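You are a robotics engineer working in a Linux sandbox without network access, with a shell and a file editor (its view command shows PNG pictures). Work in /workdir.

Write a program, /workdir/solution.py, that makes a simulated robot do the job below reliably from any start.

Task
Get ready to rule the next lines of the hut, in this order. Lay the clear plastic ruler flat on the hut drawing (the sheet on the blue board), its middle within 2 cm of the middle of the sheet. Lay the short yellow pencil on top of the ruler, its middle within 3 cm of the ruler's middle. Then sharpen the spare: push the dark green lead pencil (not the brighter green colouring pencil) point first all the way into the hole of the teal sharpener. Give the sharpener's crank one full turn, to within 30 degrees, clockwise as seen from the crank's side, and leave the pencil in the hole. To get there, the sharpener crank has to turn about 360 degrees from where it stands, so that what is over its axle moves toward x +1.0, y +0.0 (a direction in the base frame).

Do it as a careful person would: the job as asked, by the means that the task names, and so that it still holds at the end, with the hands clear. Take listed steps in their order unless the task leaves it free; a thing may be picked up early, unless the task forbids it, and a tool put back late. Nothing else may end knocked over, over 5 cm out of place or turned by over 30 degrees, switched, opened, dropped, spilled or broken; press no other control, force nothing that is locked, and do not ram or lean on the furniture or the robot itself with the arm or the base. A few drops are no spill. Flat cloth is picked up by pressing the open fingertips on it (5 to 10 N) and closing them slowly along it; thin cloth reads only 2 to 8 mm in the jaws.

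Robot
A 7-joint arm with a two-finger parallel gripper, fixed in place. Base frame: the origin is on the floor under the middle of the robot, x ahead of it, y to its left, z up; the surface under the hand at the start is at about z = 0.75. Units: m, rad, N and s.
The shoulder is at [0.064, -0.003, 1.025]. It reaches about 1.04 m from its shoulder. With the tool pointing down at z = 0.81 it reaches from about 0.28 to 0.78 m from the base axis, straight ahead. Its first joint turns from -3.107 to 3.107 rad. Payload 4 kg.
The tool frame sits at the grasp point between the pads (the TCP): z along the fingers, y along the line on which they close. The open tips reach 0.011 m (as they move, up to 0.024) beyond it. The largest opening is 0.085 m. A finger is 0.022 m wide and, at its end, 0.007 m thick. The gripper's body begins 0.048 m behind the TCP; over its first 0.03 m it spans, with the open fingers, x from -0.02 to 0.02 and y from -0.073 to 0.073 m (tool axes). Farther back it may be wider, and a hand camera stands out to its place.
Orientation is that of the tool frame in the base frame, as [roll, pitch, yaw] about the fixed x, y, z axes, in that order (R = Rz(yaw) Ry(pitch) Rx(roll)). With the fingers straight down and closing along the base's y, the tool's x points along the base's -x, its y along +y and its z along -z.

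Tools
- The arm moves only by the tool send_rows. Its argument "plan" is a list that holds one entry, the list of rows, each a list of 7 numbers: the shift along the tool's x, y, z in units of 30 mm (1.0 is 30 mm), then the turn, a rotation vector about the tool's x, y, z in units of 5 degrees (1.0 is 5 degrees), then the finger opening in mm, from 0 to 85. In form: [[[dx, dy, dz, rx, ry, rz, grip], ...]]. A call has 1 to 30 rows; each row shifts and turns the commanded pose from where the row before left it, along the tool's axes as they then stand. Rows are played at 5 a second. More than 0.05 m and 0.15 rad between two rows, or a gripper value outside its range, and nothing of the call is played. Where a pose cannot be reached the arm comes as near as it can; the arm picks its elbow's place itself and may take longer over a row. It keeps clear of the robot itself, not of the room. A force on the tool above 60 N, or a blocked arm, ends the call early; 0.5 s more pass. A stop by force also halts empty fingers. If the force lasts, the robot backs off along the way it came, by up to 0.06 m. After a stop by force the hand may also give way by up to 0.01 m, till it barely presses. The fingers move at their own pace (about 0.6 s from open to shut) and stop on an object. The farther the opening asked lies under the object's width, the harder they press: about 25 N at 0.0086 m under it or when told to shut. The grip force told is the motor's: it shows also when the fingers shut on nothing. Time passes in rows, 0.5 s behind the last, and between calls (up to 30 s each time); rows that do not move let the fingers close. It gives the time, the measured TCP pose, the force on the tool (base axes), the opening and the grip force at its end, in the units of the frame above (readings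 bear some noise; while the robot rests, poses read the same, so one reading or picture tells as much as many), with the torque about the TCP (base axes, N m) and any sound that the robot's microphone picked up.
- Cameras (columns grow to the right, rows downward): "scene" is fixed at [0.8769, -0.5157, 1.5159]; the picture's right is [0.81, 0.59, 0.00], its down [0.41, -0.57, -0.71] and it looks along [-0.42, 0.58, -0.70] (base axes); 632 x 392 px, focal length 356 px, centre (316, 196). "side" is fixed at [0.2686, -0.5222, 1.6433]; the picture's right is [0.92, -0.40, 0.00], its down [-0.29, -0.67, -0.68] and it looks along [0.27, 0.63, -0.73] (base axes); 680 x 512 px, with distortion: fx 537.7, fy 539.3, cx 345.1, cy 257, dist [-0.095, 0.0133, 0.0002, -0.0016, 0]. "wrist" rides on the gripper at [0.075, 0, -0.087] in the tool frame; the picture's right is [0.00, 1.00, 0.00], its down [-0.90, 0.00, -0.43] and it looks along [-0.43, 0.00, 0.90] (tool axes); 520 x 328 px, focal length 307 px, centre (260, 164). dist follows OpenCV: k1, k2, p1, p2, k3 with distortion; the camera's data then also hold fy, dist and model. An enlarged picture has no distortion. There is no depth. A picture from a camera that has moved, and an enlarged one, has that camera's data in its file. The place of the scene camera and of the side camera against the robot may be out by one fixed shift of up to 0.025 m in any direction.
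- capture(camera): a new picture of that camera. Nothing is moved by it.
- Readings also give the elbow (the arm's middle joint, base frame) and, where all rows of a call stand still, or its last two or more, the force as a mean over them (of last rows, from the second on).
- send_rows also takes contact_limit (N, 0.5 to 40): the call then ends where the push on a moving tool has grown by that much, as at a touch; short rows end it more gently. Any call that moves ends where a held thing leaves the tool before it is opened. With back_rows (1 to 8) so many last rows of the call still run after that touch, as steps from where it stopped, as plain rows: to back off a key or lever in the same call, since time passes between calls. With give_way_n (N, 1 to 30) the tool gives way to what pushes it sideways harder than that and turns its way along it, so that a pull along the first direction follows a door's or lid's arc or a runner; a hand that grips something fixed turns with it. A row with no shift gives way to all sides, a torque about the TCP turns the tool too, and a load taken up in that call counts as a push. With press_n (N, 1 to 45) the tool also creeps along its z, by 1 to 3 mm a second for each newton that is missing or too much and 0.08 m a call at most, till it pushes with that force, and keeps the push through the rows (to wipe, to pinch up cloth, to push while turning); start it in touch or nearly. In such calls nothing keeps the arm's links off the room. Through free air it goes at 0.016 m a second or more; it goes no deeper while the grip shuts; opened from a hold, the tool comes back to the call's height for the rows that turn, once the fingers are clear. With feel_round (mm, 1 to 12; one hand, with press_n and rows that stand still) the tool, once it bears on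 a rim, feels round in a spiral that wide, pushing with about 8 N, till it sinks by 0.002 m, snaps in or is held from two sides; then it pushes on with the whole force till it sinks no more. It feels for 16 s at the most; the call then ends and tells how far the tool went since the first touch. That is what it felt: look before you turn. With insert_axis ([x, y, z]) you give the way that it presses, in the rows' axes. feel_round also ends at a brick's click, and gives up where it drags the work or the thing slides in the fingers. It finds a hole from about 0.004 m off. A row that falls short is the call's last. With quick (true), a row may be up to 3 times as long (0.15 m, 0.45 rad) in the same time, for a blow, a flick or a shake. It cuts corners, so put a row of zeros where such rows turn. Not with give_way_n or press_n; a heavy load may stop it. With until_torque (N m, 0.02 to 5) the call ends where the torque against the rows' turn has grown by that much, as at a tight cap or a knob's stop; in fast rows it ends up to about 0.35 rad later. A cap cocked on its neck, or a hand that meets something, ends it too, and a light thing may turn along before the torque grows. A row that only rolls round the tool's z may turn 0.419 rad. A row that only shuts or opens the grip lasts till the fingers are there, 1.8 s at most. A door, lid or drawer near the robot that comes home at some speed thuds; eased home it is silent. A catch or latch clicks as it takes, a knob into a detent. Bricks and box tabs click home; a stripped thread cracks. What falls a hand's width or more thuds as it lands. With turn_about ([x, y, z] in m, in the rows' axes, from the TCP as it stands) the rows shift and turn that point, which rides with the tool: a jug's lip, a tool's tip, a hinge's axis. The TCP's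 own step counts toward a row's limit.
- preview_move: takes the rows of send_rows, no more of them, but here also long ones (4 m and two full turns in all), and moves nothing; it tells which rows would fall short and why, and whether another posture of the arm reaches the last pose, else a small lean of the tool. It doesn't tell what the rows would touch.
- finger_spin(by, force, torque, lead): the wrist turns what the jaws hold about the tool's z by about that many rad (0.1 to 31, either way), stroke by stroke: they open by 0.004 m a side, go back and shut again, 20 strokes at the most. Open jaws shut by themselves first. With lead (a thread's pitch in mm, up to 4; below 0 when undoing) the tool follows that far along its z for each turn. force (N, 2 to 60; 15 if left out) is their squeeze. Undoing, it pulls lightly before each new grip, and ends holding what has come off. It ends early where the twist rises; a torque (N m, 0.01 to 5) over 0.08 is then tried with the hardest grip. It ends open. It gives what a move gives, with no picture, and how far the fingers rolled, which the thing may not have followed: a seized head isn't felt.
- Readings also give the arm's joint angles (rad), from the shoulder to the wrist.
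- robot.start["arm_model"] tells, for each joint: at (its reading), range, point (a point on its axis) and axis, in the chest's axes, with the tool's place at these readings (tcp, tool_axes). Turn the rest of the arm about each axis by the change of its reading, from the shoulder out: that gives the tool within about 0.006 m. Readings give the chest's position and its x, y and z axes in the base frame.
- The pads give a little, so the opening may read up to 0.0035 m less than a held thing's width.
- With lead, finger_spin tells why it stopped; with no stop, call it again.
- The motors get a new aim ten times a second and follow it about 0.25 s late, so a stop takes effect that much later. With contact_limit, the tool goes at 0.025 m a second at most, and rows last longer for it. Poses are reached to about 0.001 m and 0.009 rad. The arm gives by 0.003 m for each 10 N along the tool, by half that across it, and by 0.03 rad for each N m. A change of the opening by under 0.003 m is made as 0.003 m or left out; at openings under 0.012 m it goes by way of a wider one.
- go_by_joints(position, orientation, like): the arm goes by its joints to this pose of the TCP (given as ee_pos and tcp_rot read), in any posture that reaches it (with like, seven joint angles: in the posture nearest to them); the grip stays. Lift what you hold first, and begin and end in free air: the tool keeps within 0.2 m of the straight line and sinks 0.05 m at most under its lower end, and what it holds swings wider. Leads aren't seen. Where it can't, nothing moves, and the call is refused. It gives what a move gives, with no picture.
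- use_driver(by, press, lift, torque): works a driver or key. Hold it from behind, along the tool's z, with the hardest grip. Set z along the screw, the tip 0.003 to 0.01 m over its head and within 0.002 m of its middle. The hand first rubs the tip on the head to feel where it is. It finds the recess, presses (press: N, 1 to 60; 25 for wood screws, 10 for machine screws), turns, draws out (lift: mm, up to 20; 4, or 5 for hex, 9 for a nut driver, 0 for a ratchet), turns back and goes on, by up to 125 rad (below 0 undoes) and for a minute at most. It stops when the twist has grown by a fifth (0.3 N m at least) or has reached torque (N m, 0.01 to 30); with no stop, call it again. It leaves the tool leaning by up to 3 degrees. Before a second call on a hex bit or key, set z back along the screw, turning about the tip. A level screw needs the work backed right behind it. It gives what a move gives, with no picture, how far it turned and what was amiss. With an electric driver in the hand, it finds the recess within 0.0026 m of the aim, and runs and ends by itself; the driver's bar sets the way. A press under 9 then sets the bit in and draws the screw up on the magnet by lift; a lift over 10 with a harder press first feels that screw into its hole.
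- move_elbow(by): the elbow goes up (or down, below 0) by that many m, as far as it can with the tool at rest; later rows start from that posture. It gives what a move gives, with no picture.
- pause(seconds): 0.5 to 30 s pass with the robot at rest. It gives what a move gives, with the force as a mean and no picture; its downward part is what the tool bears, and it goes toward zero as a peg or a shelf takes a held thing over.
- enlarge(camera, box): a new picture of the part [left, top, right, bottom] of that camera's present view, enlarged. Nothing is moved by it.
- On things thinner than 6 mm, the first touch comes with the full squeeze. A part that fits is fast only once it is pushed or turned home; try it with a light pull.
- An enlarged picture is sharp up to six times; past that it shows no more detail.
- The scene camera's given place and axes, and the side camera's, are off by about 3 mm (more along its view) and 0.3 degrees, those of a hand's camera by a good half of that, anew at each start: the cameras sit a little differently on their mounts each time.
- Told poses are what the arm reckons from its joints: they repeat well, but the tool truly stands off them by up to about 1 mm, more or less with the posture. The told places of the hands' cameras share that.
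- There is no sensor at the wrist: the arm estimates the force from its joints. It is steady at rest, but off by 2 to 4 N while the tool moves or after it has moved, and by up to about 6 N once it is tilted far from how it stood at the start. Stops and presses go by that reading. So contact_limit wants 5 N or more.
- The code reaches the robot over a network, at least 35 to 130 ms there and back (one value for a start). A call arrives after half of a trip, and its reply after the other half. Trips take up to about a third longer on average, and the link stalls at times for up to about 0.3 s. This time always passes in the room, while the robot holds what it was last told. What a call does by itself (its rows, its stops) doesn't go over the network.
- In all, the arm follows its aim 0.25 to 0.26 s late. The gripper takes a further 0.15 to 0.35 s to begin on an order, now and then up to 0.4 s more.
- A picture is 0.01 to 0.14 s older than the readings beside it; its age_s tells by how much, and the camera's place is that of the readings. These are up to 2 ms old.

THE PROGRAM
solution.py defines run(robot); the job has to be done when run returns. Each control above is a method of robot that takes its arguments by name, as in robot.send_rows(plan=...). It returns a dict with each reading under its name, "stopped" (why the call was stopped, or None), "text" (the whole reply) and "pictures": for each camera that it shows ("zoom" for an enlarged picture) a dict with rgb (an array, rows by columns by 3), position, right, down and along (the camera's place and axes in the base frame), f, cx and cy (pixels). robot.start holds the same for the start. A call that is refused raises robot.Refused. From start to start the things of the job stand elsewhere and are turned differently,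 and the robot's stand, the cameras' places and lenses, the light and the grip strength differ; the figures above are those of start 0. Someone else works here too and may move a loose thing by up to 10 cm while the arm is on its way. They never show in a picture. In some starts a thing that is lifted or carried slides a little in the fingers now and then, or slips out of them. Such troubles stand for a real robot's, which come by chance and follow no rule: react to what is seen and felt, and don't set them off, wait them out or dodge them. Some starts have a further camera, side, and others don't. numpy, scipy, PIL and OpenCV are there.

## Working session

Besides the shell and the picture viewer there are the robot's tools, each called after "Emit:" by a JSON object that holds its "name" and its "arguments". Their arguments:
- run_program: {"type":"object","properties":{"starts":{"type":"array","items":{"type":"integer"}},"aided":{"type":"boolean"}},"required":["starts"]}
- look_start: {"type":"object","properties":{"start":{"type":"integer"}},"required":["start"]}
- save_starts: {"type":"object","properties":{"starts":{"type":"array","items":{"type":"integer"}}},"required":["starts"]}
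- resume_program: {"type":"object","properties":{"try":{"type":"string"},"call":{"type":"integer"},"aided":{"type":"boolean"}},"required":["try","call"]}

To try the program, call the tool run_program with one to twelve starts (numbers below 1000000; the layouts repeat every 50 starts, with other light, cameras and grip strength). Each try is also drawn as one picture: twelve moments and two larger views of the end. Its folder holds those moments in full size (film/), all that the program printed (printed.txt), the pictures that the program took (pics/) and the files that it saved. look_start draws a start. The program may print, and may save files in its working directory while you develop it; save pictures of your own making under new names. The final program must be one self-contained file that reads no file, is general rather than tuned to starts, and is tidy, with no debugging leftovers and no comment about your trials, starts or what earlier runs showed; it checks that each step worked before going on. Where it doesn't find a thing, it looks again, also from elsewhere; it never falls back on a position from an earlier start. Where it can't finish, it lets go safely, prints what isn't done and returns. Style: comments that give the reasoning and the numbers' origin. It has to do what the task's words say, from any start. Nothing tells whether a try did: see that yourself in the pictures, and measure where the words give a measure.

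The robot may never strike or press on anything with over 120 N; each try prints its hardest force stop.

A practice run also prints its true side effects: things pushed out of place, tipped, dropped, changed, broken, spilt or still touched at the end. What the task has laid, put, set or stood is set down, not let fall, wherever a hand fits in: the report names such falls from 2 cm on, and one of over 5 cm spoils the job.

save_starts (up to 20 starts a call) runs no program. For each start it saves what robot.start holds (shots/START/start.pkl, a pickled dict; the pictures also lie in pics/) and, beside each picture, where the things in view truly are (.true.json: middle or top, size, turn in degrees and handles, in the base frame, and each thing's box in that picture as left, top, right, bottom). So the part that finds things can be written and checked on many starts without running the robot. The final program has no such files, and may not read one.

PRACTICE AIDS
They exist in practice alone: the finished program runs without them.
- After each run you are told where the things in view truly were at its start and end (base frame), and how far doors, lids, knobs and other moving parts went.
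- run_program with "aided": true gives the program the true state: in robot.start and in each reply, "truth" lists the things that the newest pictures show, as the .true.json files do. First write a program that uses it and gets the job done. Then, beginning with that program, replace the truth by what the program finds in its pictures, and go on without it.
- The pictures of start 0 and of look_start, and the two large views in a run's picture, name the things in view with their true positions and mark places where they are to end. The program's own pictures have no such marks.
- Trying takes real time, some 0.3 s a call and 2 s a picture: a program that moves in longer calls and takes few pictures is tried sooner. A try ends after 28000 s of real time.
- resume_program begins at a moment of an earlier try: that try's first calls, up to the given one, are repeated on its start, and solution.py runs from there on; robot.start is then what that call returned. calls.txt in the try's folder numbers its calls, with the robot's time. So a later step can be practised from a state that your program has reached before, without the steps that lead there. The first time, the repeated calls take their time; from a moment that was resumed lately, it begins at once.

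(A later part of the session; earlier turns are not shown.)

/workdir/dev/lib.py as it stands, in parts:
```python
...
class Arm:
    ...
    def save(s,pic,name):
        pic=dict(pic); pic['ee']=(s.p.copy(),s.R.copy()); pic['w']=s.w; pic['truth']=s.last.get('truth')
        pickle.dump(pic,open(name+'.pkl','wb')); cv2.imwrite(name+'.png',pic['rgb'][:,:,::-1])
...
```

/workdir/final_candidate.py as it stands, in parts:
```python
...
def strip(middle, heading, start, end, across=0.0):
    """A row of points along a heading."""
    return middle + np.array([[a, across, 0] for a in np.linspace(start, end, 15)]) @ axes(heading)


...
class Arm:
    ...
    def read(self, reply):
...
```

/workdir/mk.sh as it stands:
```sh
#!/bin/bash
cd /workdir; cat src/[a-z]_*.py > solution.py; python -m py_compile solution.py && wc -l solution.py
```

```bash
cd /workdir && sed -n 1130,1426p solution.py
```

```text
        """The outlines on the desk. Those at its edge can't be told from the edge itself, so the
        pencils, which may lie there, are put in as well."""
        points = [self.clutter[offset_from(self.edge, self.clutter)[:, 0] > 0.01]]
        for pencils, length in ((yellow_pencils, 0.09), (green_pencils, GREEN_LENGTH)):
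            seen = [pencil for picture in self.overview
                    for pencil in pencils(picture, DESK_Z + PENCIL_RADIUS)]
            points += [strip(pencil.middle, pencil.heading, -length / 2, length / 2, aside)
                       for pencil in self.on_desk(seen)[:1] for aside in (-0.004, 0.004)]
        return np.vstack(points)

    def slide_ruler(self, ruler, target, turn=0.0):
        """Press on it with the fingertips and draw it along. It runs straightest when pressed
        near its middle, but the fingers must stay well over the desk, or it would tip. It
        turns only when pressed at an end, and then by 60 % of what the hand turns."""
        arm, opening = self.arm, 0.008
        # The ruler lags behind the fingers by 7 % of the way and 3 mm.
        shift = (target - ruler.middle) * (1.07 + 0.003 / max(apart(target, ruler.middle), 0.01))
        depth = min(offset_from(self.edge, point)[0] for point in (ruler.middle, target))
        ahead = RULER_GRIP_BACK if turn else np.clip(0.07 - depth, 0.015, 0.045)
        turned = ruler.heading + np.clip(turn / 0.6, -0.8, 0.8)
        top = ruler.middle + RULER_THICK / 2 * UP
        options = ((tips_at(top + ahead * along(ruler.heading), ruler.heading, tilt, opening),
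                    tips_at(top + shift + ahead * along(turned), turned, tilt, opening))
                   for tilt in tilts(0, -24, 30))
        press, end = first(((press, end) for press, end in options
                            if in_reach(press, raised(press, 0.05), end)), "the ruler")
        arm.grip = opening
        self.fly(raised(press, 0.05))
        arm.move(raised(press, 0.012), within=0.002)
        if not turn:
            self.confirm(ruler, far_end_shows(arm.picture(), ruler))
        if arm.feel(press, 0.004) > 0.003:
            self.propped = True
            raise Trouble("the ruler does not lie flat")
        arm.stay(opening, 2, press_n=7)
        arm.play(arm.path(raised(end, (arm.at - press.at)[2]), 0.01), press_n=7)
        arm.rise(0.03, 0.01)
        self.last["ruler"] = target

    def carry_ruler(self, ruler, take, lay, slack):
        """Slack: how much too early the fingers may meet something on their way down."""
        arm = self.arm
        arm.grip = RULER_OPENING
        self.fly(raised(take, 0.06))
        arm.move(raised(take, 0.02), within=0.001)
        self.confirm(ruler, sides_show(arm.picture(WHOLE_FRAME), ruler))
        if arm.feel(take, 0) > slack:
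            raise Trouble("the fingers do not get down beside the ruler")
        arm.grasp(2 * RULER_HALF[1])
        arm.rise(0.04, 0.007)  # clear of the board and of what lies about
        arm.move(far_end_up(arm.pose))
        # It comes in over the sheet's long edge: should it fall, its end then still sticks out
        # beside the paper, on all but the last 4 cm, and can be taken again.
        inward = along(short_way(self.sheet))
        entry = lay._replace(at=at_height(lay.at - 0.1 * inward, arm.at[2]))
        if (entry.at - arm.at) @ inward > 0:
            arm.move(far_end_up(entry), 0.025, within=0.01, swing=True)
        arm.move(far_end_up(raised(lay, 0.018)), 0.025)
        arm.set_down(raised(lay, 0.003))  # the tips, under the ruler, just clear the paper
        self.last["ruler"] = self.sheet.middle

    # ------------------------------------------------------------------------ pencils

    def front_end(self, paint, least, z):
        """In level tool axes, where the paint of the pencil between the fingers ends ahead."""
        hand = Sighting(self.arm.at, self.arm.pose.heading, 0)
        ends = [offset_from(hand, middle) + [length / 2, 0] for middle, heading, length, _
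                in painted_sticks(self.arm.picture(WHOLE_FRAME), z, paint, least)
                if abs(wrap(heading - hand.heading, np.pi)) < radians(6)]
        return max((end for end in ends if abs(end[1]) < 0.005), key=lambda end: end[0],
                   default=np.full(2, np.nan))

    def take_pencil(self, pencil, take, paint, least, painted_ahead):
        """The fingertips go down to the pencil's underside; 2 mm higher, and it squirts out
        below the pads. Returns how far ahead of the TCP its paint then ends."""
        arm = self.arm
        arm.grip = 0.04
        self.fly(raised(take, 0.06))
        arm.move(raised(take, 0.02), within=0.001)
        end = pencil.middle + painted_ahead * along(take.heading)
        expected = (end - arm.at) @ along(take.heading)
        seen, _ = self.front_end(paint, least, pencil.middle[2])
        self.confirm(pencil, abs(seen - expected) < 0.012)
        arm.stay(0.017)
        # A finger is 13 mm thick where it passes the paper's edge, and brushing that sets the
        # ruler adrift. So the one on the board's side goes down close by the pencil.
        left = along(take.heading + np.pi / 2)
        for side in (left, -left):
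            if covers(self.sheet, SHEET_HALF, pencil.middle + 0.028 * side):
                take = take._replace(at=take.at - 0.003 * side)
        arm.move(raised(take, 0.01), 0.005, within=0.001)
        if covers(self.sheet, SHEET_HALF, pencil.middle):
            early = arm.feel(raised(take, self.hover), 0)
            self.hover -= 0.0003  # should the pencil squirt out, the next try goes lower
        else:
            early = arm.feel(take, 0.004)
            self.hover = min(early, 0.0015) + 0.0015
        if early > 0.0035:
            raise Trouble("a finger came down on something")
        arm.grasp(0.0075)
        return expected

    def lay_yellow(self):
        arm, ruler = self.arm, self.ruler
        pencil = self.find_pencil("yellow pencil", yellow_pencils)
        # Its middle must be over the ruler by its own radius, and within the 3 cm asked. What
        # is seen is the middle of its paint, which may be 9 mm farther from the point.
        askew = abs(np.sin(pencil.heading - ruler.heading))
        if covers(ruler, [0.02, RULER_HALF[1] - 0.004 - 0.009 * askew], pencil.middle):
            return True
        top = at_height(ruler.middle, SHEET_Z + RULER_THICK)
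        options = ((tips_at(self.ground(pencil.middle), pencil.heading + a, tilt, 0.008),
                    tips_at(top, ruler.heading + b, tilt, 0.008))
                   for tilt in tilts(0, -20, 44) for a, b in product((0, np.pi), (0, np.pi)))
        take, lay = first(((take, lay) for take, lay in options
                           if in_reach(take, raised(take, 0.06), lay, raised(lay, 0.025))),
                          "the yellow pencil")
        self.take_pencil(pencil, take, yellow_paint, 0.13, YELLOW_PAINT / 2)
        high = lay.at[2] + 0.02
        arm.rise(high - arm.at[2], 0.007)
        arm.move(lay._replace(at=at_height(lay.at, high)), 0.025, swing=True)
        # A finger that has touched the paper may have set the ruler adrift on it.
        self.ruler = realigned(arm.picture(WHOLE_FRAME), ruler)
        lay = lay._replace(at=lay.at + self.ruler.middle - ruler.middle)
        turned = tips_at(at_height(self.ruler.middle, top[2]),
                         lay.heading + self.ruler.heading - ruler.heading, lay.tilt, 0.008)
        arm.set_down(raised(turned if in_reach(turned) else lay, self.hover))
        self.last["yellow pencil"] = self.ruler.middle
        return False

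    def in_line(self, outside, heading, tilt):
        """The pose that holds the green pencil by its middle on the hole's axis, with its point
        so far outside the disc. The fingertips are level with the pencil's underside."""
        out = along(self.sharpener.heading)
        middle = self.sharpener.middle + (outside + GREEN_LENGTH / 2) * out
        return tips_at(middle - PENCIL_RADIUS * UP, heading, tilt, 0.008)

    def green_outside(self):
        """How far the point of the pencil in the hole is outside the disc; None if it is empty."""
        out = along(self.sharpener.heading)
        picture = self.look(self.sharpener.middle + 0.06 * out, 0.26)
        # The rim of the teal body would pass for more green paint.
        grown = (SHARPENER_BODY + [0.008, 0, 0]) * [1, 1.2, 1]
        picture.fill(picture.clear, self.sharpener.middle + grown @ axes(self.sharpener.heading), 0)
        for middle, heading, length, _ in painted_sticks(picture, HOLE_Z, green_paint, 0.2):
            ahead, aside = offset_from(self.sharpener, middle)
            askew = abs(wrap(heading - self.sharpener.heading, np.pi))
            if abs(aside) < 0.008 and askew < radians(8) and 0.08 < ahead + length / 2 < 0.15:
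                return ahead + length / 2 - GREEN_LENGTH
        return None

    def insert_green(self):
        outside = self.green_outside()
        if outside is None:
            self.bring_green()
        elif outside < 0.005 - HOLE_DEPTH:
            return True
        else:
            hold = self.in_line(outside, self.sharpener.heading + np.pi, 0)
            self.arm.grip = 0.025
            self.fly(raised(hold, 0.08))
            self.arm.move(hold, 0.01, within=0.001)
            self.arm.grasp(0.0075)
            self.arm.feel(self.in_line(-HOLE_DEPTH, hold.heading, 0), 0.008, force=8)
        self.arm.release()
        self.arm.rise(0.06)
        return False

    def bring_green(self):
        """Take the green pencil and push it home; it is still in the fingers afterwards."""
        if self.sharpener.doubt > 1:
            self.measure_sharpener()
        arm, inward = self.arm, self.sharpener.heading + np.pi
        pencil = self.find_pencil("green pencil", green_pencils)
        # The hand may face either end, whichever way its roll allows.
        options = ((tips_at(self.ground(pencil.middle), pencil.heading + back, tilt, 0.008), back)
                   for tilt in tilts(0, -20, 40) for back in (0, np.pi))
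        take, back = first(((take, back) for take, back in options if in_reach(
            take, raised(take, 0.06), self.in_line(0.03, inward + back, take.tilt),
            raised(self.in_line(-HOLE_DEPTH, inward + back, take.tilt), 0.08))), "the green pencil")
        expected = self.take_pencil(pencil, take, green_paint, 0.2,
                                    GREEN_LENGTH / 2 if back else GREEN_PAINT - GREEN_LENGTH / 2)
        below = arm.at[2] - pencil.middle[2]
        arm.rise(0.03, 0.007)
        ready, at_mouth, home = (self.in_line(outside, inward + back, take.tilt)
                                 for outside in (0.03, 0.012, -HOLE_DEPTH))
        low = ready._replace(at=at_height(ready.at, arm.at[2]))
        arm.move(low, 0.025, swing=True)
        arm.move(ready)
        arm.move(at_mouth, 0.01, within=0.0005)
        # A pencil that has slid or swung in the fingers no longer points where we reckon. But
        # if it looks just the same after a new grip, the fault lies with the eye.
        seen = np.nan_to_num(self.front_end(green_paint, 0.2, arm.at[2] - below))
        same, self.held_end = norm(seen - self.held_end) < 0.0015, seen
        if same or np.all(np.abs(seen - [expected, 0]) < [0.008, 0.0025]):
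            if arm.feel(home, 0.008, force=8) < HOLE_DEPTH / 2:
                return
            self.sharpener = self.sharpener._replace(doubt=2)
        for pose in (ready, low):
            arm.move(pose, 0.01)
        arm.move(raised(take, 0.03), 0.025, swing=True)
        arm.set_down(take)
        raise Trouble("the pencil does not go into the hole")

    # ------------------------------------------------------------------------ crank

    def turn_crank(self):
        """The upright fingers hold the handle and go round with it."""
        arm, sharpener = self.arm, self.sharpener
        middle = sharpener.middle - SHARPENER_MIDDLE_BACK * along(sharpener.heading)
        angle = crank_angle(self.look_at_end(middle, sharpener.heading + np.pi), sharpener)
        if self.crank_start is None:
            self.crank_start = angle
        # The picture gives the angle within a turn; the hand's way tells which turn it is.
        self.cranked += wrap(angle - self.crank_start - self.cranked)
        rest = 2 * np.pi - self.cranked
        if abs(rest) < radians(15):
            return True

        def holding(turned):
            # 12 mm above the handle's axis, the handle lies well up between the pads.
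            at = crank_point(sharpener, angle + turned, HANDLE_BACK) + 0.012 * UP
            return Pose(at, sharpener.heading + np.pi, 0)

        arm.grip = 0.03
        self.fly(holding(0)._replace(at=at_height(holding(0).at, HOLE_Z + 0.11)))
        arm.move(raised(holding(0), 0.022), 0.015, within=0.001)
        if arm.feel(holding(0), 0) > 0.003:
            raise Trouble("a finger came down on the crank")
        arm.grasp(HANDLE_WIDTH, 0.010)
        angles = np.linspace(0, rest, int(abs(rest) / radians(7.5)) + 2)[1:]
        before = self.cranked
        for index in range(0, len(angles), 8):
            part = angles[index:index + 8]
            arm.play([holding(turned) for turned in part])
            self.cranked = before + part[-1]
        arm.held_width = None
        arm.stay(0.03)
        arm.rise(HOLE_Z + 0.11 - arm.at[2])
        return False

    # ------------------------------------------------------------------------ all in order

    def let_go(self):
        """Put down whatever is in the fingers where it is, and get clear."""
        arm = self.arm
        if arm.held_width:
            arm.held_width = None
            tips = arm.at + tip_length(arm.opening) * arm.turn[:, 2]
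            down = tips_at(self.ground(tips), arm.pose.heading, arm.pose.tilt, arm.opening)
            arm.feel(down, 0.004)
        if arm.at[2] < HOLE_Z + 0.1:
            arm.release()
            arm.rise(0.03 if self.sheet and self.under_lamp(arm.pose) else 0.06)

    def persist(self, step, name, setbacks):
        """Repeat a step till a look shows it done; return None then, or else why it isn't."""
        reason = "it does not come right"
        for _ in range(3 * setbacks + 3):
            try:
                if step():
                    return None
            except (Trouble, self.arm.robot.Refused) as trouble:
                reason, setbacks = str(trouble), setbacks - 1
                if self.arm.at[2] < HOLE_Z + 0.05:
                    self.last[name] = self.arm.at
                self.let_go()
                if setbacks == 0:
                    break
        return reason


def run(robot):
    job = Job(robot)
    # What to do, how, to which thing, and how many setbacks to take. The last three look
    # again at what was done before, so that it still holds at the end.
    steps = [
        ("find the desk and the drawing", job.get_bearings, "sheet", 3),
        ("find the sharpener", job.measure_sharpener, "sharpener", 3),
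        ("lay the ruler on the drawing", job.lay_ruler, "ruler", 7),
        ("lay the yellow pencil on the ruler", job.lay_yellow, "yellow pencil", 7),
        ("push the green pencil into the sharpener", job.insert_green, "green pencil", 7),
        ("turn the crank", job.turn_crank, "crank", 4),
        ("check the ruler", job.lay_ruler, "ruler", 3),
        ("check the yellow pencil", job.lay_yellow, "yellow pencil", 3),
        ("check the green pencil", job.insert_green, "green pencil", 3),
    ]
    for index, (_, step, name, setbacks) in enumerate(steps):
        reason = job.persist(step, name, setbacks)
        if reason:
            print(f"Stopped: {reason}. Not done:", "; ".join(task for task, *_ in steps[index:]))
            return
    ruler_off = 1000 * apart(job.ruler.middle, job.sheet.middle)
    pencil_off = 1000 * apart(job.last["yellow pencil"], job.ruler.middle)
    print(f"Done. The ruler lies {ruler_off:.0f} mm from the sheet's middle and the yellow pencil "
          f"{pencil_off:.0f} mm from the ruler's; the green pencil is all the way in and the "
          f"crank has turned {np.degrees(job.cranked):.0f} degrees.")
```

```bash
cd /workdir && sed -n 85,112p runs/077_start928677/calls.txt; cat src/z_spy.py; cat mont.py; python3 - <<'E'
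from PIL import Image
import glob,json
r='runs/077_start928677/pics/'
fs=[r+f'{n}_zoom.png' for n in (112,115,129,136,146,184)]
ims=[Image.open(f) for f in fs]
print([i.size for i in ims])
for f in fs:
    d=json.load(open(f.replace('png','json'))); print(f, d['position'])
W=640;H=404
m=Image.new('RGB',(W*2,H*3))
for k,i in enumerate(ims): m.paste(i.resize((W,H)),((k%2)*W,(k//2)*H))
m.save('/tmp/m928.png')
E
```

```text
85 158.6 s enlarge
86 159.6 s send_rows
87 159.6 s enlarge
88 163.4 s send_rows
89 163.5 s enlarge
90 164.9 s send_rows
91 166.0 s send_rows
92 166.1 s enlarge
93 167.2 s send_rows
94 168.4 s send_rows
95 170.4 s send_rows
96 171.8 s send_rows
97 173.5 s send_rows
98 177.5 s send_rows
99 178.7 s send_rows
100 179.8 s send_rows
101 180.5 s send_rows
102 181.3 s send_rows
103 182.1 s send_rows
104 182.1 s enlarge
105 187.2 s send_rows
106 188.3 s send_rows
107 189.7 s send_rows
108 191.2 s send_rows
109 194.3 s send_rows
110 194.4 s enlarge
111 197.5 s send_rows
112 199.7 s send_rows


# ======== development wrapper
import pickle, time, functools
np.set_printoptions(precision=4,suppress=True,linewidth=200)
def log(*a):
    with open('log.txt','a') as f: print(*a,file=f)
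class Spy:
    def __init__(s,robot):
        s.r=robot; s.start=robot.start; s.Refused=robot.Refused; s.n=0; s.truth={}; s.o=robot.start; s.see(robot.start)
    def see(s,o):
        for t in o.get('truth') or []:
            if 'pad' in t['name'] and 'top' in t or sum(x['name']==t['name'] for x in o['truth'])>1+('pad' in t['name']) or 'brush' in t['name']: continue
            n=t['name']; v=(t.get('centre',t.get('top')),t.get('yaw'),t.get('tilt'),t.get('angle',t.get('value')))
            if n in s.truth and s.truth[n][0]!=v:
                R=Rotation.from_euler('xyz',s.o['tcp_rot']).as_matrix()
                log('      >>',n[:14],v,'in tool',(R.T@(np.array(v[0])-s.o['ee_pos'])*1000).round(1))
            s.truth[n]=(v,t)
    def __getattr__(s,name):
        def call(**k):
            s.n+=1
            try: o=getattr(s.r,name)(**k)
            except s.Refused as e: log('TROUBLE refused',name,e); raise
            if name=='enlarge':
                d=dict(o['pictures']['zoom']); d['ee']=(np.array(s.o['ee_pos']),Rotation.from_euler('xyz',s.o['tcp_rot']).as_matrix()); d['w']=s.o['width']; d['truth']=o.get('truth'); d['err']=JOB.arm.camera_error
                pickle.dump(d,open(f'p{s.n:03d}.pkl','wb')); log(f'  {s.n} pic')
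            else:
                s.o=o
                log(f"  {s.n} {o['time_s']:.0f}s",name[:4],len(k['plan'][0]) if 'plan' in k else '',*[f'{a[:5]}={b}' for a,b in k.items() if a!='plan' and name=='send_rows'],np.array(o['ee_pos']),'F',np.round(o['contact_force']).astype(int),'w',round(o['width']*1000,1),'q',np.round(o['joint angles'],1),(o['stopped'] or '')[:60],*[x[:12] for x in o if 'reach' in x])
            s.see(o); return o
        return call
def traced(cls,name,show=None):
    f=getattr(cls,name)
    @functools.wraps(f)
    def g(self,*a,**k):
        if not show: log('*',name)
        r=f(self,*a,**k)
        if show: log('=',name,show(self,a,r))
        return r
    setattr(cls,name,g)
def show_find(job,a,r):
    key={'ruler':'clear ruler','yellow pencil':'short yellow','green pencil':'green soft','sheet':'writing pad'}.get(a[0]); o=f'{a[0]} {r.middle} {np.degrees(r.heading):.1f} doubt {r.doubt:.2f}'
    for n,(v,t) in job.arm.robot.truth.items():
        if key and key in n: o+=f' err {(offset_from(r,np.array(v[0]))*1000).round(1)} {np.degrees(wrap(r.heading-radians(v[1] or 0),np.pi)):.1f}'
    return o
for n in ('get_bearings','survey','measure_sharpener','lay_ruler','slide_ruler','carry_ruler','lay_yellow','take_pencil','insert_green','turn_crank','let_go'): traced(Job,n)
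traced(Job,'find',show_find); traced(Job,'front_end',lambda j,a,r:r*1000); traced(Job,'green_outside',lambda j,a,r:r); traced(Arm,'feel',lambda j,a,r:round(r*1000,1)); traced(Job,'confirm',lambda j,a,r:a[1])
traced(Job,'measure_sharpener',lambda j,a,r:(j.sharpener,j.arm.camera_error,j.edge)); traced(Job,'turn_crank',lambda j,a,r:np.degrees([j.crank_start,j.cranked]))
_mr=match_ruler
def match_ruler(*a):
    r=_mr(*a)
    if len(a[3])==1: log('= low ruler score',r)
    return r
_ra=realigned
def realigned(p,r):
    o=_ra(p,r); sc=_mr(p,r.middle,0.025,[o.heading],0.0005)[0]; t=[v for n,(v,t) in JOB.arm.robot.truth.items() if 'clear ruler' in n]
    log('= realigned',round(sc,2),(offset_from(r,o.middle)*1000).round(1),round(np.degrees(o.heading-r.heading),1),*(['err',(offset_from(o,np.array(t[0][0]))*1000).round(1),round(np.degrees(wrap(o.heading-radians(t[0][1]),np.pi)),1)] if t else []))
    return o
def _ti(self,*a): log('TROUBLE',*a); Exception.__init__(self,*a)
Trouble.__init__=_ti
_init=Job.__init__
def _i(self,robot):
    global JOB; JOB=self; _init(self,robot)
Job.__init__=_i
_run=run
def run(robot):
    try: _run(Spy(robot))
    except Exception:
        import traceback; log(traceback.format_exc()); raise
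import sys,pickle,cv2,numpy as np
cam=sys.argv[1]; ss=[int(x) for x in sys.argv[2].split(',')]; cols=int(sys.argv[3]) if len(sys.argv)>3 else 3
ims=[]
for s in ss:
    d=pickle.load(open(f'shots/{s}/start.pkl','rb'))
    if cam not in d['pictures']: continue
    im=d['pictures'][cam]['rgb'][:,:,::-1].copy()
    cv2.putText(im,str(s),(5,25),0,0.8,(0,255,255),2); ims.append(im)
h=max(i.shape[0] for i in ims);w=max(i.shape[1] for i in ims)
rows=(len(ims)+cols-1)//cols
M=np.zeros((rows*h,cols*w,3),np.uint8)
for k,i in enumerate(ims): M[k//cols*h:k//cols*h+i.shape[0],k%cols*w:k%cols*w+i.shape[1]]=i
cv2.imwrite('/tmp/m.png',M)
[(520, 328), (520, 328), (520, 328), (520, 328), (520, 328), (520, 328)]
runs/077_start928677/pics/112_zoom.png [0.4114, 0.0007, 1.0334]
runs/077_start928677/pics/115_zoom.png [0.3861, 0.019, 0.8786]
runs/077_start928677/pics/129_zoom.png [0.5981, 0.0688, 0.9295]
runs/077_start928677/pics/136_zoom.png [0.6028, -0.0373, 1.0832]
runs/077_start928677/pics/146_zoom.png [0.602, -0.0366, 1.0828]
runs/077_start928677/pics/184_zoom.png [0.6024, -0.0358, 1.0834]
```

View /tmp/m928.png

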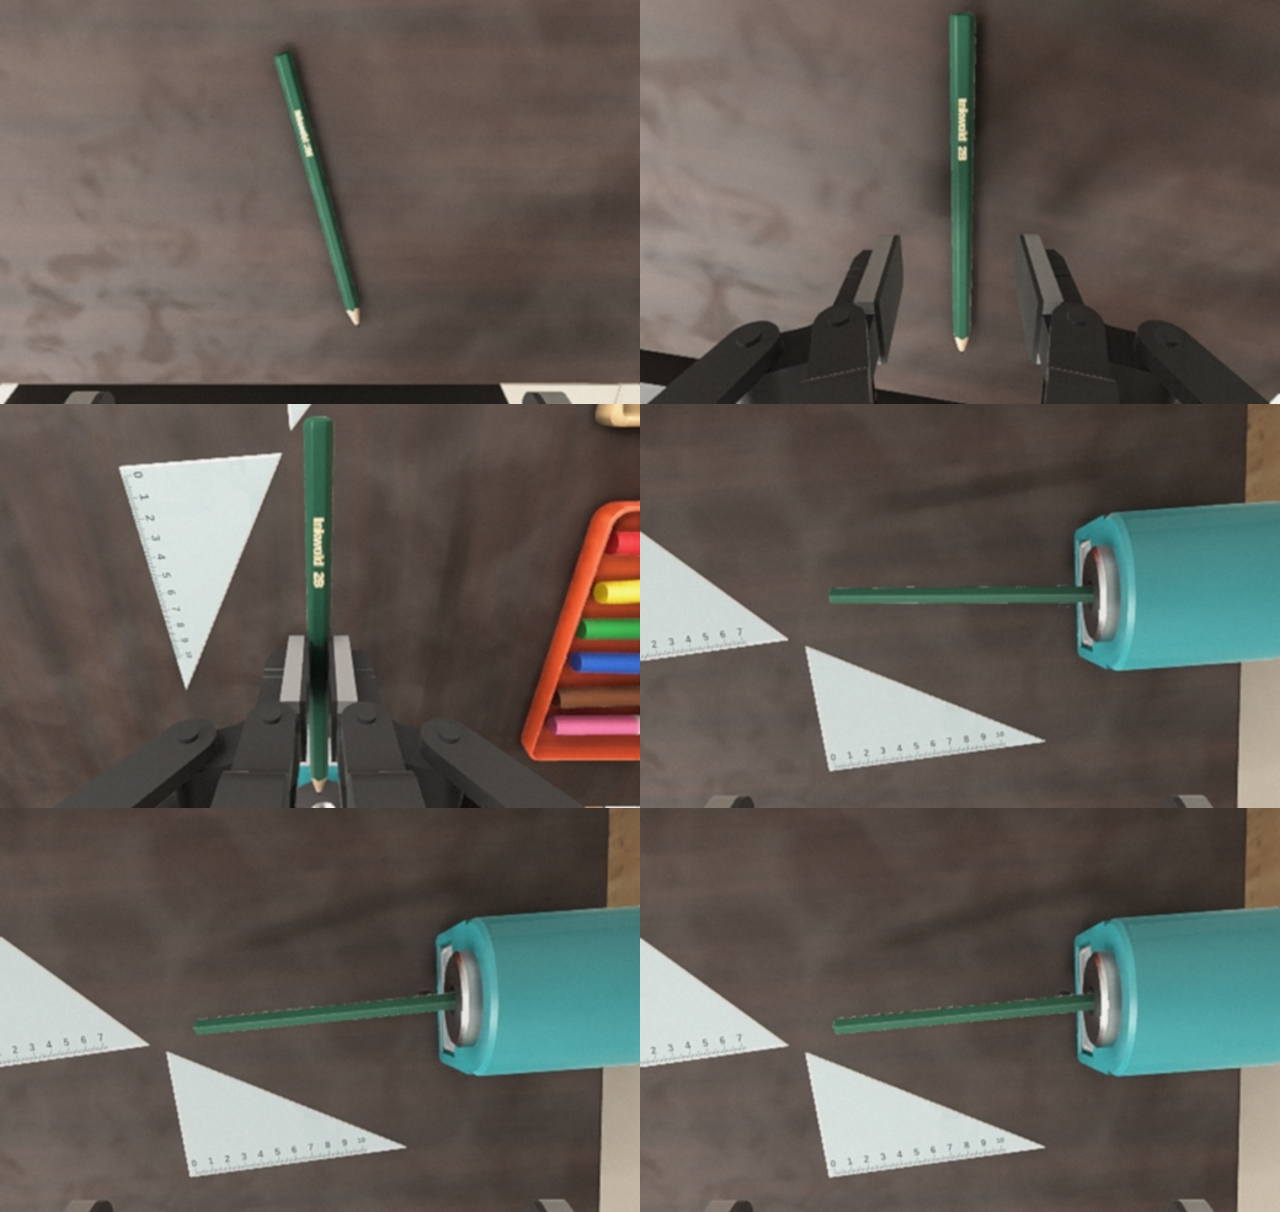

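```bash
cd /workdir && ./mk.sh && cat lg.sh seg.sh dev/exp.sh dev/exp_head.py
```

```text
1495 solution.py
#!/bin/bash
# usage: lg.sh run [brief]
if [ -n "$2" ]; then grep -E "^[*=T]|Trace|Error|File" $1/log.txt | cut -c1-170; else
grep -v ">> green writ" $1/log.txt | sed -E "s/ q \[[^]]*\]//; s/stopped in row ([0-9]+): (.{25}).*/S\1 \2/; s/ +/ /g" | cut -c1-150; fi
#!/bin/bash
# seg.sh run from to : log between calls
./lg.sh runs/$1 | awk -v a=$2 -v b=$3 '/^ [0-9]+ /{n=$1} n>=a && n<=b' | cut -c1-${4:-125}
#!/bin/sh
# usage: dev/exp.sh < body
cd /workdir; cat src/[a-y]_*.py dev/exp_head.py - > solution.py

def truth(job):
    r=job.arm.robot.capture(camera='wrist'); T={}
    for t in r['truth']:
        for k,n in (('sheet','hut'),('ruler','clear ruler'),('yellow','short yel')):
            if n in t['name']: T[k]=t
    return T
def show(job,tag):
    arm=job.arm; T=truth(job)
    print(tag,'z',round(arm.at[2]*1000,1),'w',round(arm.opening*1000,1),*[f"{k[0]}{t['centre']} {t.get('yaw',t.get('top_z'))} {t.get('tilt','')}" for k,t in T.items()])
    return T
def sight(t): return Sighting(np.array(t['centre']),radians(t.get('yaw',90)),0)
class Loud:
    def __init__(s,r): s.r=r; s.start=r.start; s.Refused=r.Refused
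    def __getattr__(s,n):
        def call(**k):
            o=getattr(s.r,n)(**k)
            if n=='send_rows':
                R=Rotation.from_euler('xyz',o['tcp_rot']).as_matrix()
                print('  ',len(k['plan'][0]),np.round(o['ee_pos'],3),'side',round(np.degrees(np.arcsin(R[2,1])),1),'q',np.round(o['joint angles'],2),(o['stopped'] or '')[:150],[(x,str(o[x])[:150]) for x in o if 'reach' in x])
            return o
        return call
def st(job,tag):
    arm=job.arm; r=arm.robot.enlarge(camera='wrist',box=list(WHOLE_FRAME)); o=f'{tag:8s} z{arm.at[2]*1000:.1f} w{arm.opening*1000:.1f}'
    for t in r['truth']:
        if 'hut' in t['name']: o+=f" sheet{np.round(np.array(t['centre'])*1000).astype(int)} top{t.get('top_z','')}"
        if 'clear ruler' in t['name']: o+=f" ruler{np.round(np.array(t['centre'])*1000).astype(int)} {t.get('yaw')} {t.get('tilt')}"
        if 'short yel' in t['name']: o+=f" yel{np.round(np.array(t['centre'])*1000).astype(int)} {t.get('yaw')} {t.get('tilt')}"
    print(o)
```

Emit:
{"name": "run_program", "arguments": {"starts": [928677], "aided": true}}

```text
start 928677: the program ran to its end; ended at 244 s after 138 calls; force stops 0; side effects: none; picture: runs/078_start928677/film.png
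truly, at the start (base frame, m): clear ruler middle [0.336, 0.41, 0.751], turned 0.0 degrees; green writing pad top [0.61, 0.548, 0.763], turned -90.0 degrees; short yellow pencil middle [0.37, 0.633, 0.754], turned -90.0 degrees; green soft lead pencil middle [0.314, -0.003, 0.754], turned -165.0 degrees; hole of the pencil sharpener top [0.6, -0.146, 0.824], turned -90.0 degrees; sharpener crank middle [0.6, -0.197, 0.8], turned to 0.0 degrees (shut 0.0, open 360.0); long set square middle [0.549, -0.016, 0.751], turned -86.0 degrees; even-sided set square middle [0.633, 0.115, 0.751], turned -86.0 degrees; shavings drawer middle [0.6, -0.136, 0.768], slid to 0.0 (shut 0.0, open 0.05)
truly, at the end (base frame, m): clear ruler middle [0.604, 0.552, 0.764], turned 1.0 degrees; green writing pad top [0.61, 0.548, 0.763], turned -90.0 degrees; short yellow pencil middle [0.601, 0.552, 0.768], turned -180.0 degrees; green soft lead pencil middle [0.6, -0.071, 0.821], turned -90.0 degrees; hole of the pencil sharpener top [0.6, -0.146, 0.824], turned -90.0 degrees; sharpener crank middle [0.599, -0.197, 0.8], turned to 362.9 degrees (shut 0.0, open 360.0); long set square middle [0.549, -0.016, 0.751], turned -86.0 degrees; shavings drawer middle [0.6, -0.136, 0.768], slid to 0.0 (shut 0.0, open 0.05); even-sided set square middle [0.633, 0.115, 0.751], turned -86.0 degrees; green wax crayon middle [0.783, -0.036, 0.759], turned 0.0 degrees; red wax crayon middle [0.783, 0.01, 0.759], turned -2.0 degrees; yellow wax crayon middle [0.787, -0.013, 0.759], turned 2.0 degrees; brown wax crayon middle [0.783, -0.082, 0.759], turned 2.0 degrees; blue wax crayon middle [0.787, -0.059, 0.759], turned -2.0 degrees; orange crayon tray middle [0.785, -0.05, 0.757], turned -90.0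 degrees; pink wax crayon middle [0.787, -0.105, 0.759], turned 0.0 degrees
truly, parts that move: sharpener crank turns from 0 (shut) to 360 (open) degrees: 0 at the start, -1.1 to 362.9 on the way, 362.9 at the end; shavings drawer slides from 0 (shut) to 50 (open) mm: 0 at the start, 0 to 0 on the way, 0 at the end; ink pad lid turns from 0 (shut) to 170 (open) degrees: 170 at the start, 170 to 170 on the way, 170 at the end; lamp shade turns from -50 (shut) to 50 (open) degrees: -0 at the start, -0 to -0 on the way, -0 at the end
Done. The ruler lies 2 mm from the sheet's middle and the yellow pencil 5 mm from the ruler's; the green pencil is all the way in and the crank has turned 363 degrees.
```

```bash
cd /workdir && ./lg.sh runs/078_start928677 | sed -n '/insert_green/,/turn_crank/p' | head -70; cat > solution.py <<'E'
def run(robot):
    print(robot.start['text'])
    r=robot.enlarge(camera='wrist',box=[0,0,520,328])
    print([t for t in r.get('truth') or [] if 'green soft' in t['name']])
E
```

```text
* insert_green
 86 154s send 16 [ 0.551 -0.033 0.9822] F [0 0 2] w 84.8 
 87 pic
= green_outside None
 88 158s send 14 [0.6574 0.4112 0.9371] F [ 0 -2 3] w 84.8 
 89 pic
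 90 159s send 1 [0.6434 0.4343 0.9338] F [ 1 -1 2] w 84.8 
 91 pic
 92 163s send 16 [0.3301 0.0028 0.9525] F [1 2 2] w 84.8 
 93 pic
= find green pencil [ 0.3108 -0.0024 0.7535] -165.0 doubt 0.37 err [-3. 1.5] 0.0
* take_pencil
 94 164s send 4 [ 0.3116 -0.0025 0.8349] F [0 0 3] w 40.4 
 95 165s send 3 [ 0.3118 -0.0026 0.7941] F [0 1 4] w 40.4 
 96 pic
= front_end [75.2418 0.4915]
= confirm True
 97 167s send 1 [ 0.3117 -0.0025 0.7943] F [0 0 2] w 17.6 
 98 168s send 2 [ 0.3117 -0.0018 0.7836] F [0 1 3] w 17.6 
 99 170s send 7 conta=5 [ 0.3111 -0.0022 0.7744] F [1 0 4] w 17.6 S7 the force on the tool cha
= feel 0.0
 100 171s send 1 [ 0.3111 -0.0022 0.7745] F [1 1 3] w 8.0 
 >> green soft lea ([0.314, -0.001, 0.754], -165.0, 1, None) in tool [ 3.9 -0.4 20.4]
 101 172s send 5 [ 0.3116 -0.0019 0.8041] F [-1 0 0] w 8.0 
 >> green soft lea ([0.314, -0.001, 0.783], -165.0, 1, None) in tool [ 3.4 -0.2 21. ]
 102 176s send 17 [0.5994 0.0092 0.8051] F [-2 1 2] w 8.0 
 >> green soft lea ([0.6, 0.011, 0.784], -90.0, 2, None) in tool [ 2.5 0.5 21. ]
 103 177s send 2 [0.598 0.0094 0.8451] F [ 0 -2 1] w 8.0 
 >> green soft lea ([0.598, 0.012, 0.824], -90.0, 1, None) in tool [ 3.4 0.1 21. ]
 104 178s send 2 [ 0.5993 -0.0095 0.8449] F [1 0 2] w 8.0 
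 >> green soft lea ([0.599, -0.007, 0.824], -90.0, 1, None) in tool [ 3.3 -0.2 20.8]
 105 179s send 1 [ 0.599 -0.009 0.8448] F [ 0 -1 2] w 8.0 
 >> green soft lea ([0.599, -0.006, 0.824], -90.0, 2, None) in tool [ 3.7 -0.1 20.7]
 106 pic
= front_end [77.7551 1.2126]
 107 186s send 30 conta=8 [ 0.5996 -0.068 0.8443] F [2 3 4] w 7.2 
 >> green soft lea ([0.6, -0.066, 0.821], -90.0, 35, None) in tool [ 2.6 0.3 23.2]
 108 188s send 5 conta=8 [ 0.5989 -0.0736 0.8449] F [2 2 3] w 7.2 S5 the force on the tool cha
 >> green soft lea ([0.599, -0.071, 0.822], -90.0, 34, None) in tool [ 3.4 0.1 22.8]
= feel -3.6
 109 189s send 1 [ 0.5979 -0.0738 0.8437] F [1 2 2] w 15.2 
 >> green soft lea ([0.6, -0.071, 0.821], -90.0, 33, None) in tool [ 3.5 2.1 22.6]
 110 190s send 4 [ 0.5986 -0.0735 0.8695] F [-2 0 0] w 15.2 
 111 192s send 4 [ 0.5984 -0.0728 0.9288] F [ 0 -2 -1] w 14.8 
* insert_green
 112 195s send 13 [ 0.5518 -0.0335 0.9814] F [-1 1 1] w 85.2 
 113 pic
= green_outside -0.04898221657481634
* turn_crank
* insert_green
 137 244s send 16 [ 0.5514 -0.0332 0.9824] F [-1 1 1] w 85.2 
 138 pic
= green_outside -0.04861538832403131
```

Emit:
{"name": "resume_program", "arguments": {"try": "077_start928677", "call": 105, "aided": true}}

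```text
start 928677: the program ran to its end; ended at 187 s after 1 calls; force stops 0; side effects: none; picture: runs/079_start928677/film.png
truly, at the start (base frame, m): clear ruler middle [0.336, 0.41, 0.751], turned 0.0 degrees; green writing pad top [0.61, 0.548, 0.763], turned -90.0 degrees; short yellow pencil middle [0.37, 0.633, 0.754], turned -90.0 degrees; green soft lead pencil middle [0.314, -0.003, 0.754], turned -165.0 degrees; hole of the pencil sharpener top [0.6, -0.146, 0.824], turned -90.0 degrees; sharpener crank middle [0.6, -0.197, 0.8], turned to 0.0 degrees (shut 0.0, open 360.0); long set square middle [0.549, -0.016, 0.751], turned -86.0 degrees; even-sided set square middle [0.633, 0.115, 0.751], turned -86.0 degrees; shavings drawer middle [0.6, -0.136, 0.768], slid to 0.0 (shut 0.0, open 0.05)
truly, at the end (base frame, m): clear ruler middle [0.606, 0.551, 0.764], turned 0.0 degrees; green writing pad top [0.61, 0.548, 0.763], turned -90.0 degrees; short yellow pencil middle [0.601, 0.552, 0.768], turned 180.0 degrees; green soft lead pencil middle [0.604, -0.05, 0.815], turned -94.0 degrees; hole of the pencil sharpener top [0.6, -0.146, 0.824], turned -90.0 degrees; sharpener crank middle [0.6, -0.197, 0.8], turned to 0.0 degrees (shut 0.0, open 360.0); shavings drawer middle [0.6, -0.136, 0.768], slid to 0.0 (shut 0.0, open 0.05); long set square middle [0.549, -0.016, 0.751], turned -86.0 degrees; green wax crayon middle [0.783, -0.036, 0.759], turned 0.0 degrees; brown wax crayon middle [0.783, -0.082, 0.759], turned 2.0 degrees; blue wax crayon middle [0.787, -0.059, 0.759], turned -2.0 degrees; yellow wax crayon middle [0.787, -0.013, 0.759], turned 2.0 degrees; orange crayon tray middle [0.785, -0.05, 0.757],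 turned -90.0 degrees; even-sided set square middle [0.633, 0.115, 0.751], turned -86.0 degrees; pink wax crayon middle [0.787, -0.105, 0.759], turned 0.0 degrees; red wax crayon middle [0.783, 0.01, 0.759], turned -2.0 degrees
truly, parts that move: sharpener crank turns from 0 (shut) to 360 (open) degrees: 0 at the start, 0 to 0 on the way, 0 at the end; shavings drawer slides from 0 (shut) to 50 (open) mm: 0 at the start, 0 to 0 on the way, 0 at the end; ink pad lid turns from 0 (shut) to 170 (open) degrees: 170 at the start, 170 to 170 on the way, 170 at the end; lamp shade turns from -50 (shut) to 50 (open) degrees: -0 at the start, -0 to -0 on the way, -0 at the end
time_s: 187.2
ee_pos: [0.5979, -0.0548, 0.8451]
tcp_rot: [3.14, 0.038, 1.567]
contact_force: [-0.3, 1.5, 2.9]
ft_torque: [0.23, -0.1, -0.04]
width: 0.0
finger_force: 25.6
joint angles: [-0.267, 0.768, -0.326, 1.442, 0.318, 0.981, 1.415]
elbow: [0.3391, -0.082, 1.3291]
joints allow a turn about the tool's z of: [5.411, -2.094]
chest position: [-0.0003, -0.0001, 1.0249]
chest axes: [[1.0, 0.0, 0.0], [0.0, 1.0, 0.0], [0.0, 0.0, 1.0]]
stopped in row 24: the held thing left the tool; the commanded pose is now the measured one
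[{'name': 'green soft lead pencil', 'centre': [0.604, -0.05, 0.815], 'size': [0.15, 0.008, 0.007], 'yaw': -94.0, 'tilt': 155, 'foot_top_z': [0.797, 0.833]}]
```

```bash
cd /workdir && ./mk.sh && cat > dev/push.py <<'E'
import glob,re,sys
rows=[]
for f in sorted(glob.glob('runs/*/log.txt')):
    if int(f[5:8])<int(sys.argv[1]): continue
    L=open(f).read().split('\n')
    for i,l in enumerate(L):
        if 'conta=8' in l and 'conta=8' not in ''.join(L[max(0,i-3):i]):
            # before
            b=[x for x in L[max(0,i-12):i] if 'green soft' in x]
            w0=[x for x in L[max(0,i-8):i] if ' w ' in x]
            j=i
            while not L[j].startswith(('= feel','TROUBLE')): j+=1
            seg=L[i:j]
            a=[x for x in seg if 'green soft' in x]
            w=[re.search(r' w ([\d.]+)',x).group(1) for x in seg if ' w ' in x]
            pos=[re.search(r'conta=8 (\[[^]]*\])',x).group(1) for x in seg if 'conta=8' in x]
            def g(x):
                m=re.search(r'\(\[([^]]*)\], ([-\d.]+), (\d+).*tool \[([^]]*)\]',x); return f"z{m.group(1).split(',')[2]} roll{m.group(3):>3} tool[{' '.join(m.group(4).split())}]"
            print(f[5:-8].ljust(16),re.search(r' w ([\d.]+)',w0[-1]).group(1) if w0 else '',w[-1],'z',pos[0].strip('[] ').split()[-1],g(b[-1]) if b else '','->',g(a[-1]) if a else '',L[j][:22])
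E
python3 dev/push.py 38
```

```text
1495 solution.py
038_start300     8.1 8.1 z 0.8441  ->  = feel -0.2
038_start301     7.0 7.0 z 0.8445  ->  = feel 0.2
038_start302     8.0 8.0 z 0.8445  ->  = feel -1.9
038_start303     8.1 8.1 z 0.8451  ->  = feel -1.2
038_start304     7.9 7.9 z 0.8448  ->  = feel 2.7
038_start305     8.0 8.0 z 0.8449  ->  = feel 1.2
038_start306     8.0 8.0 z 0.8445  ->  = feel -1.2
038_start307     8.1 7.1 z 0.8442  ->  = feel 0.1
038_start308     7.2 6.8 z 0.8434  ->  = feel -1.1
038_start309     8.0 8.0 z 0.844  ->  = feel 0.2
039_start310     7.9 7.9 z 0.8441  ->  = feel 0.9
039_start311     8.0 8.0 z 0.8442  ->  = feel -0.7
039_start312     8.0 8.0 z 0.8451  ->  = feel -0.0
039_start313     8.0 8.0 z 0.8446  ->  = feel -0.0
039_start314     8.1 8.1 z 0.8447  ->  = feel -0.0
039_start315     8.0 8.0 z 0.8449  ->  = feel 0.1
039_start316     7.2 7.2 z 0.844  ->  = feel 0.5
039_start317     7.1 7.1 z 0.8449  ->  = feel 49.5
039_start317     8.1 8.1 z 0.8449  ->  = feel 0.5
039_start318     8.0 8.0 z 0.8446  ->  = feel -0.8
039_start319     8.0 8.0 z 0.8447  ->  = feel 1.5
039_start320     8.1 8.1 z 0.8442  ->  = feel -2.5
039_start321     8.0 8.0 z 0.8443  ->  = feel 0.7
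040_start317     8.1 8.1 z 0.8447  ->  = feel 0.4
040_start322     8.0 8.0 z 0.8447  ->  = feel -1.2
040_start323     8.1 8.1 z 0.8454  ->  = feel -0.6
040_start324     8.1 8.1 z 0.8448  ->  = feel 0.2
040_start325     7.9 7.9 z 0.8446  ->  = feel 0.1
040_start326     8.1 8.1 z 0.844  ->  = feel -0.7
040_start327     7.9 7.9 z 0.8442  ->  = feel 0.6
040_start328     8.1 8.1 z 0.8444  ->  = feel 1.0
040_start329     8.0 8.0 z 0.8446  ->  = feel -2.6
040_start330     8.0 6.8 z 0.8436  ->  = feel 1.4
040_start331     7.9 7.9 z 0.8441  ->  = feel -1.2
040_start332     7.9 7.9 z 0.8457  ->  = feel -0.8
041_start333     6.7 7.3 z 0.8438  ->  = feel -1.3
041_start334     8.1 8.1 z 0.8444  ->  = feel -4.2
041_start335     8.0 8.0 z 0.844  ->  = feel 0.0
041_start336     8.2 8.2 z 0.8461  ->  = feel -1.2
041_start337     8.0 8.0 z 0.8444  ->  = feel -1.4
041_start338     8.0 8.0 z 0.8445  ->  = feel 1.3
041_start339     8.1 8.1 z 0.8445  ->  = feel -4.0
041_start340     7.3 7.3 z 0.8453  ->  = feel -1.2
041_start341     8.1 8.1 z 0.8445  ->  = feel -0.3
042_start342     8.0 8.0 z 0.8448  ->  = feel -1.7
042_start343     8.1 8.1 z 0.845  ->  = feel -0.0
042_start344     8.1 7.2 z 0.8452  ->  = feel 1.2
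042_start345     8.0 8.0 z 0.8441  ->  = feel -0.3
042_start346     7.0 7.0 z 0.8461  ->  = feel -1.0
042_start347     8.0 8.0 z 0.8444  ->  = feel 0.6
042_start348     6.9 7.1 z 0.8431  ->  = feel -1.5
042_start349     7.9 7.9 z 0.8448  ->  = feel 0.8
056_start153415  8.1 8.1 z 0.8443 z 0.824 roll  1 tool[0.2 0.2 20.9] -> z 0.824 roll  1 tool[0.5 0.6 21.] = feel -0.1
056_start301     7.0 7.0 z 0.8443 z 0.825 roll 28 tool[0.1 1.5 19.4] -> z 0.825 roll 28 tool[-0.6 1.3 19.1] = feel 0.4
056_start323     8.1 8.1 z 0.8457 z 0.824 roll 59 tool[-0.1 -0. 20.6] -> z 0.824 roll 59 tool[0.2 0.1 20.8] = feel 0.6
056_start328     8.1 8.1 z 0.8444 z 0.825 roll  1 tool[0.8 -1.6 19.5] -> z 0.825 roll  1 tool[0.9 -1.5 19.4] = feel 0.7
056_start344     7.2 7.2 z 0.846 z 0.824 roll 27 tool[0.7 -0.2 21.] -> z 0.824 roll 29 tool[1.1 -0.1 21.5] = feel 1.0
056_start903945  7.9 7.9 z 0.8445 z 0.824 roll 62 tool[-0.9 -0.7 20.4] -> z 0.825 roll 62 tool[-1. -0.4 20.1] = feel -0.1
058_start401     8.0 8.0 z 0.8436  ->  = feel 1.0
058_start435     7.9 7.9 z 0.8444  ->  = feel -2.8
058_start445     8.0 8.0 z 0.845  ->  = feel -0.4
058_start451     8.1 8.1 z 0.8446  ->  = feel 0.8
058_start495     8.1 8.1 z 0.8447  ->  = feel -0.9
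058_start545     8.1 8.1 z 0.8451  ->  = feel -0.5
058_start551     8.2 8.2 z 0.8442  ->  = feel -2.6
058_start595     8.1 8.1 z 0.8439  ->  = feel -1.0
061_start485     8.1 8.1 z 0.845  ->  = feel 1.4
061_start501     8.0 8.0 z 0.8442  ->  = feel -0.4
066_start602     7.3 6.8 z 0.8435  ->  = feel -3.2
066_start607     7.9 7.9 z 0.8446  ->  = feel -1.0
066_start613     7.3 7.3 z 0.8438  ->  = feel -0.4
066_start618     7.9 7.9 z 0.8446  ->  = feel 1.6
066_start621     7.9 7.9 z 0.8443  ->  = feel -2.6
066_start626     8.0 8.0 z 0.8441  ->  = feel -1.2
066_start630     8.1 8.1 z 0.8449  ->  = feel -2.4
066_start634     7.9 7.9 z 0.8449  ->  = feel 0.8
066_start639     8.0 8.0 z 0.8447  ->  = feel -2.3
066_start643     8.0 8.0 z 0.8449  ->  = feel 0.1
066_start647     8.0 8.0 z 0.8445  ->  = feel -1.3
066_start649     8.0 8.0 z 0.8448  ->  = feel 1.6
072_start651     8.1 8.1 z 0.8446  ->  = feel 4.5
072_start653     7.9 7.9 z 0.8448  ->  = feel -0.5
072_start655     7.9 7.9 z 0.8442  ->  = feel -1.6
072_start658     8.0 8.0 z 0.8451  ->  = feel -1.8
072_start660     8.0 8.0 z 0.8445  ->  = feel 0.8
072_start662     8.0 8.0 z 0.8445  ->  = feel -2.3
072_start664     8.1 8.1 z 0.8446  ->  = feel -0.6
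072_start666     7.9 7.9 z 0.8448  ->  = feel 0.9
072_start669     8.2 8.2 z 0.8445  ->  = feel 2.0
072_start672     8.0 8.0 z 0.8443  ->  = feel 1.7
072_start684     8.0 8.0 z 0.8447  ->  = feel -2.2
072_start734     8.0 8.0 z 0.845  ->  = feel -2.3
078_start928677  8.0 7.2 z 0.8443 z 0.824 roll  2 tool[3.7 -0.1 20.7] -> z 0.822 roll 34 tool[3.4 0.1 22.8] = feel -3.6
```

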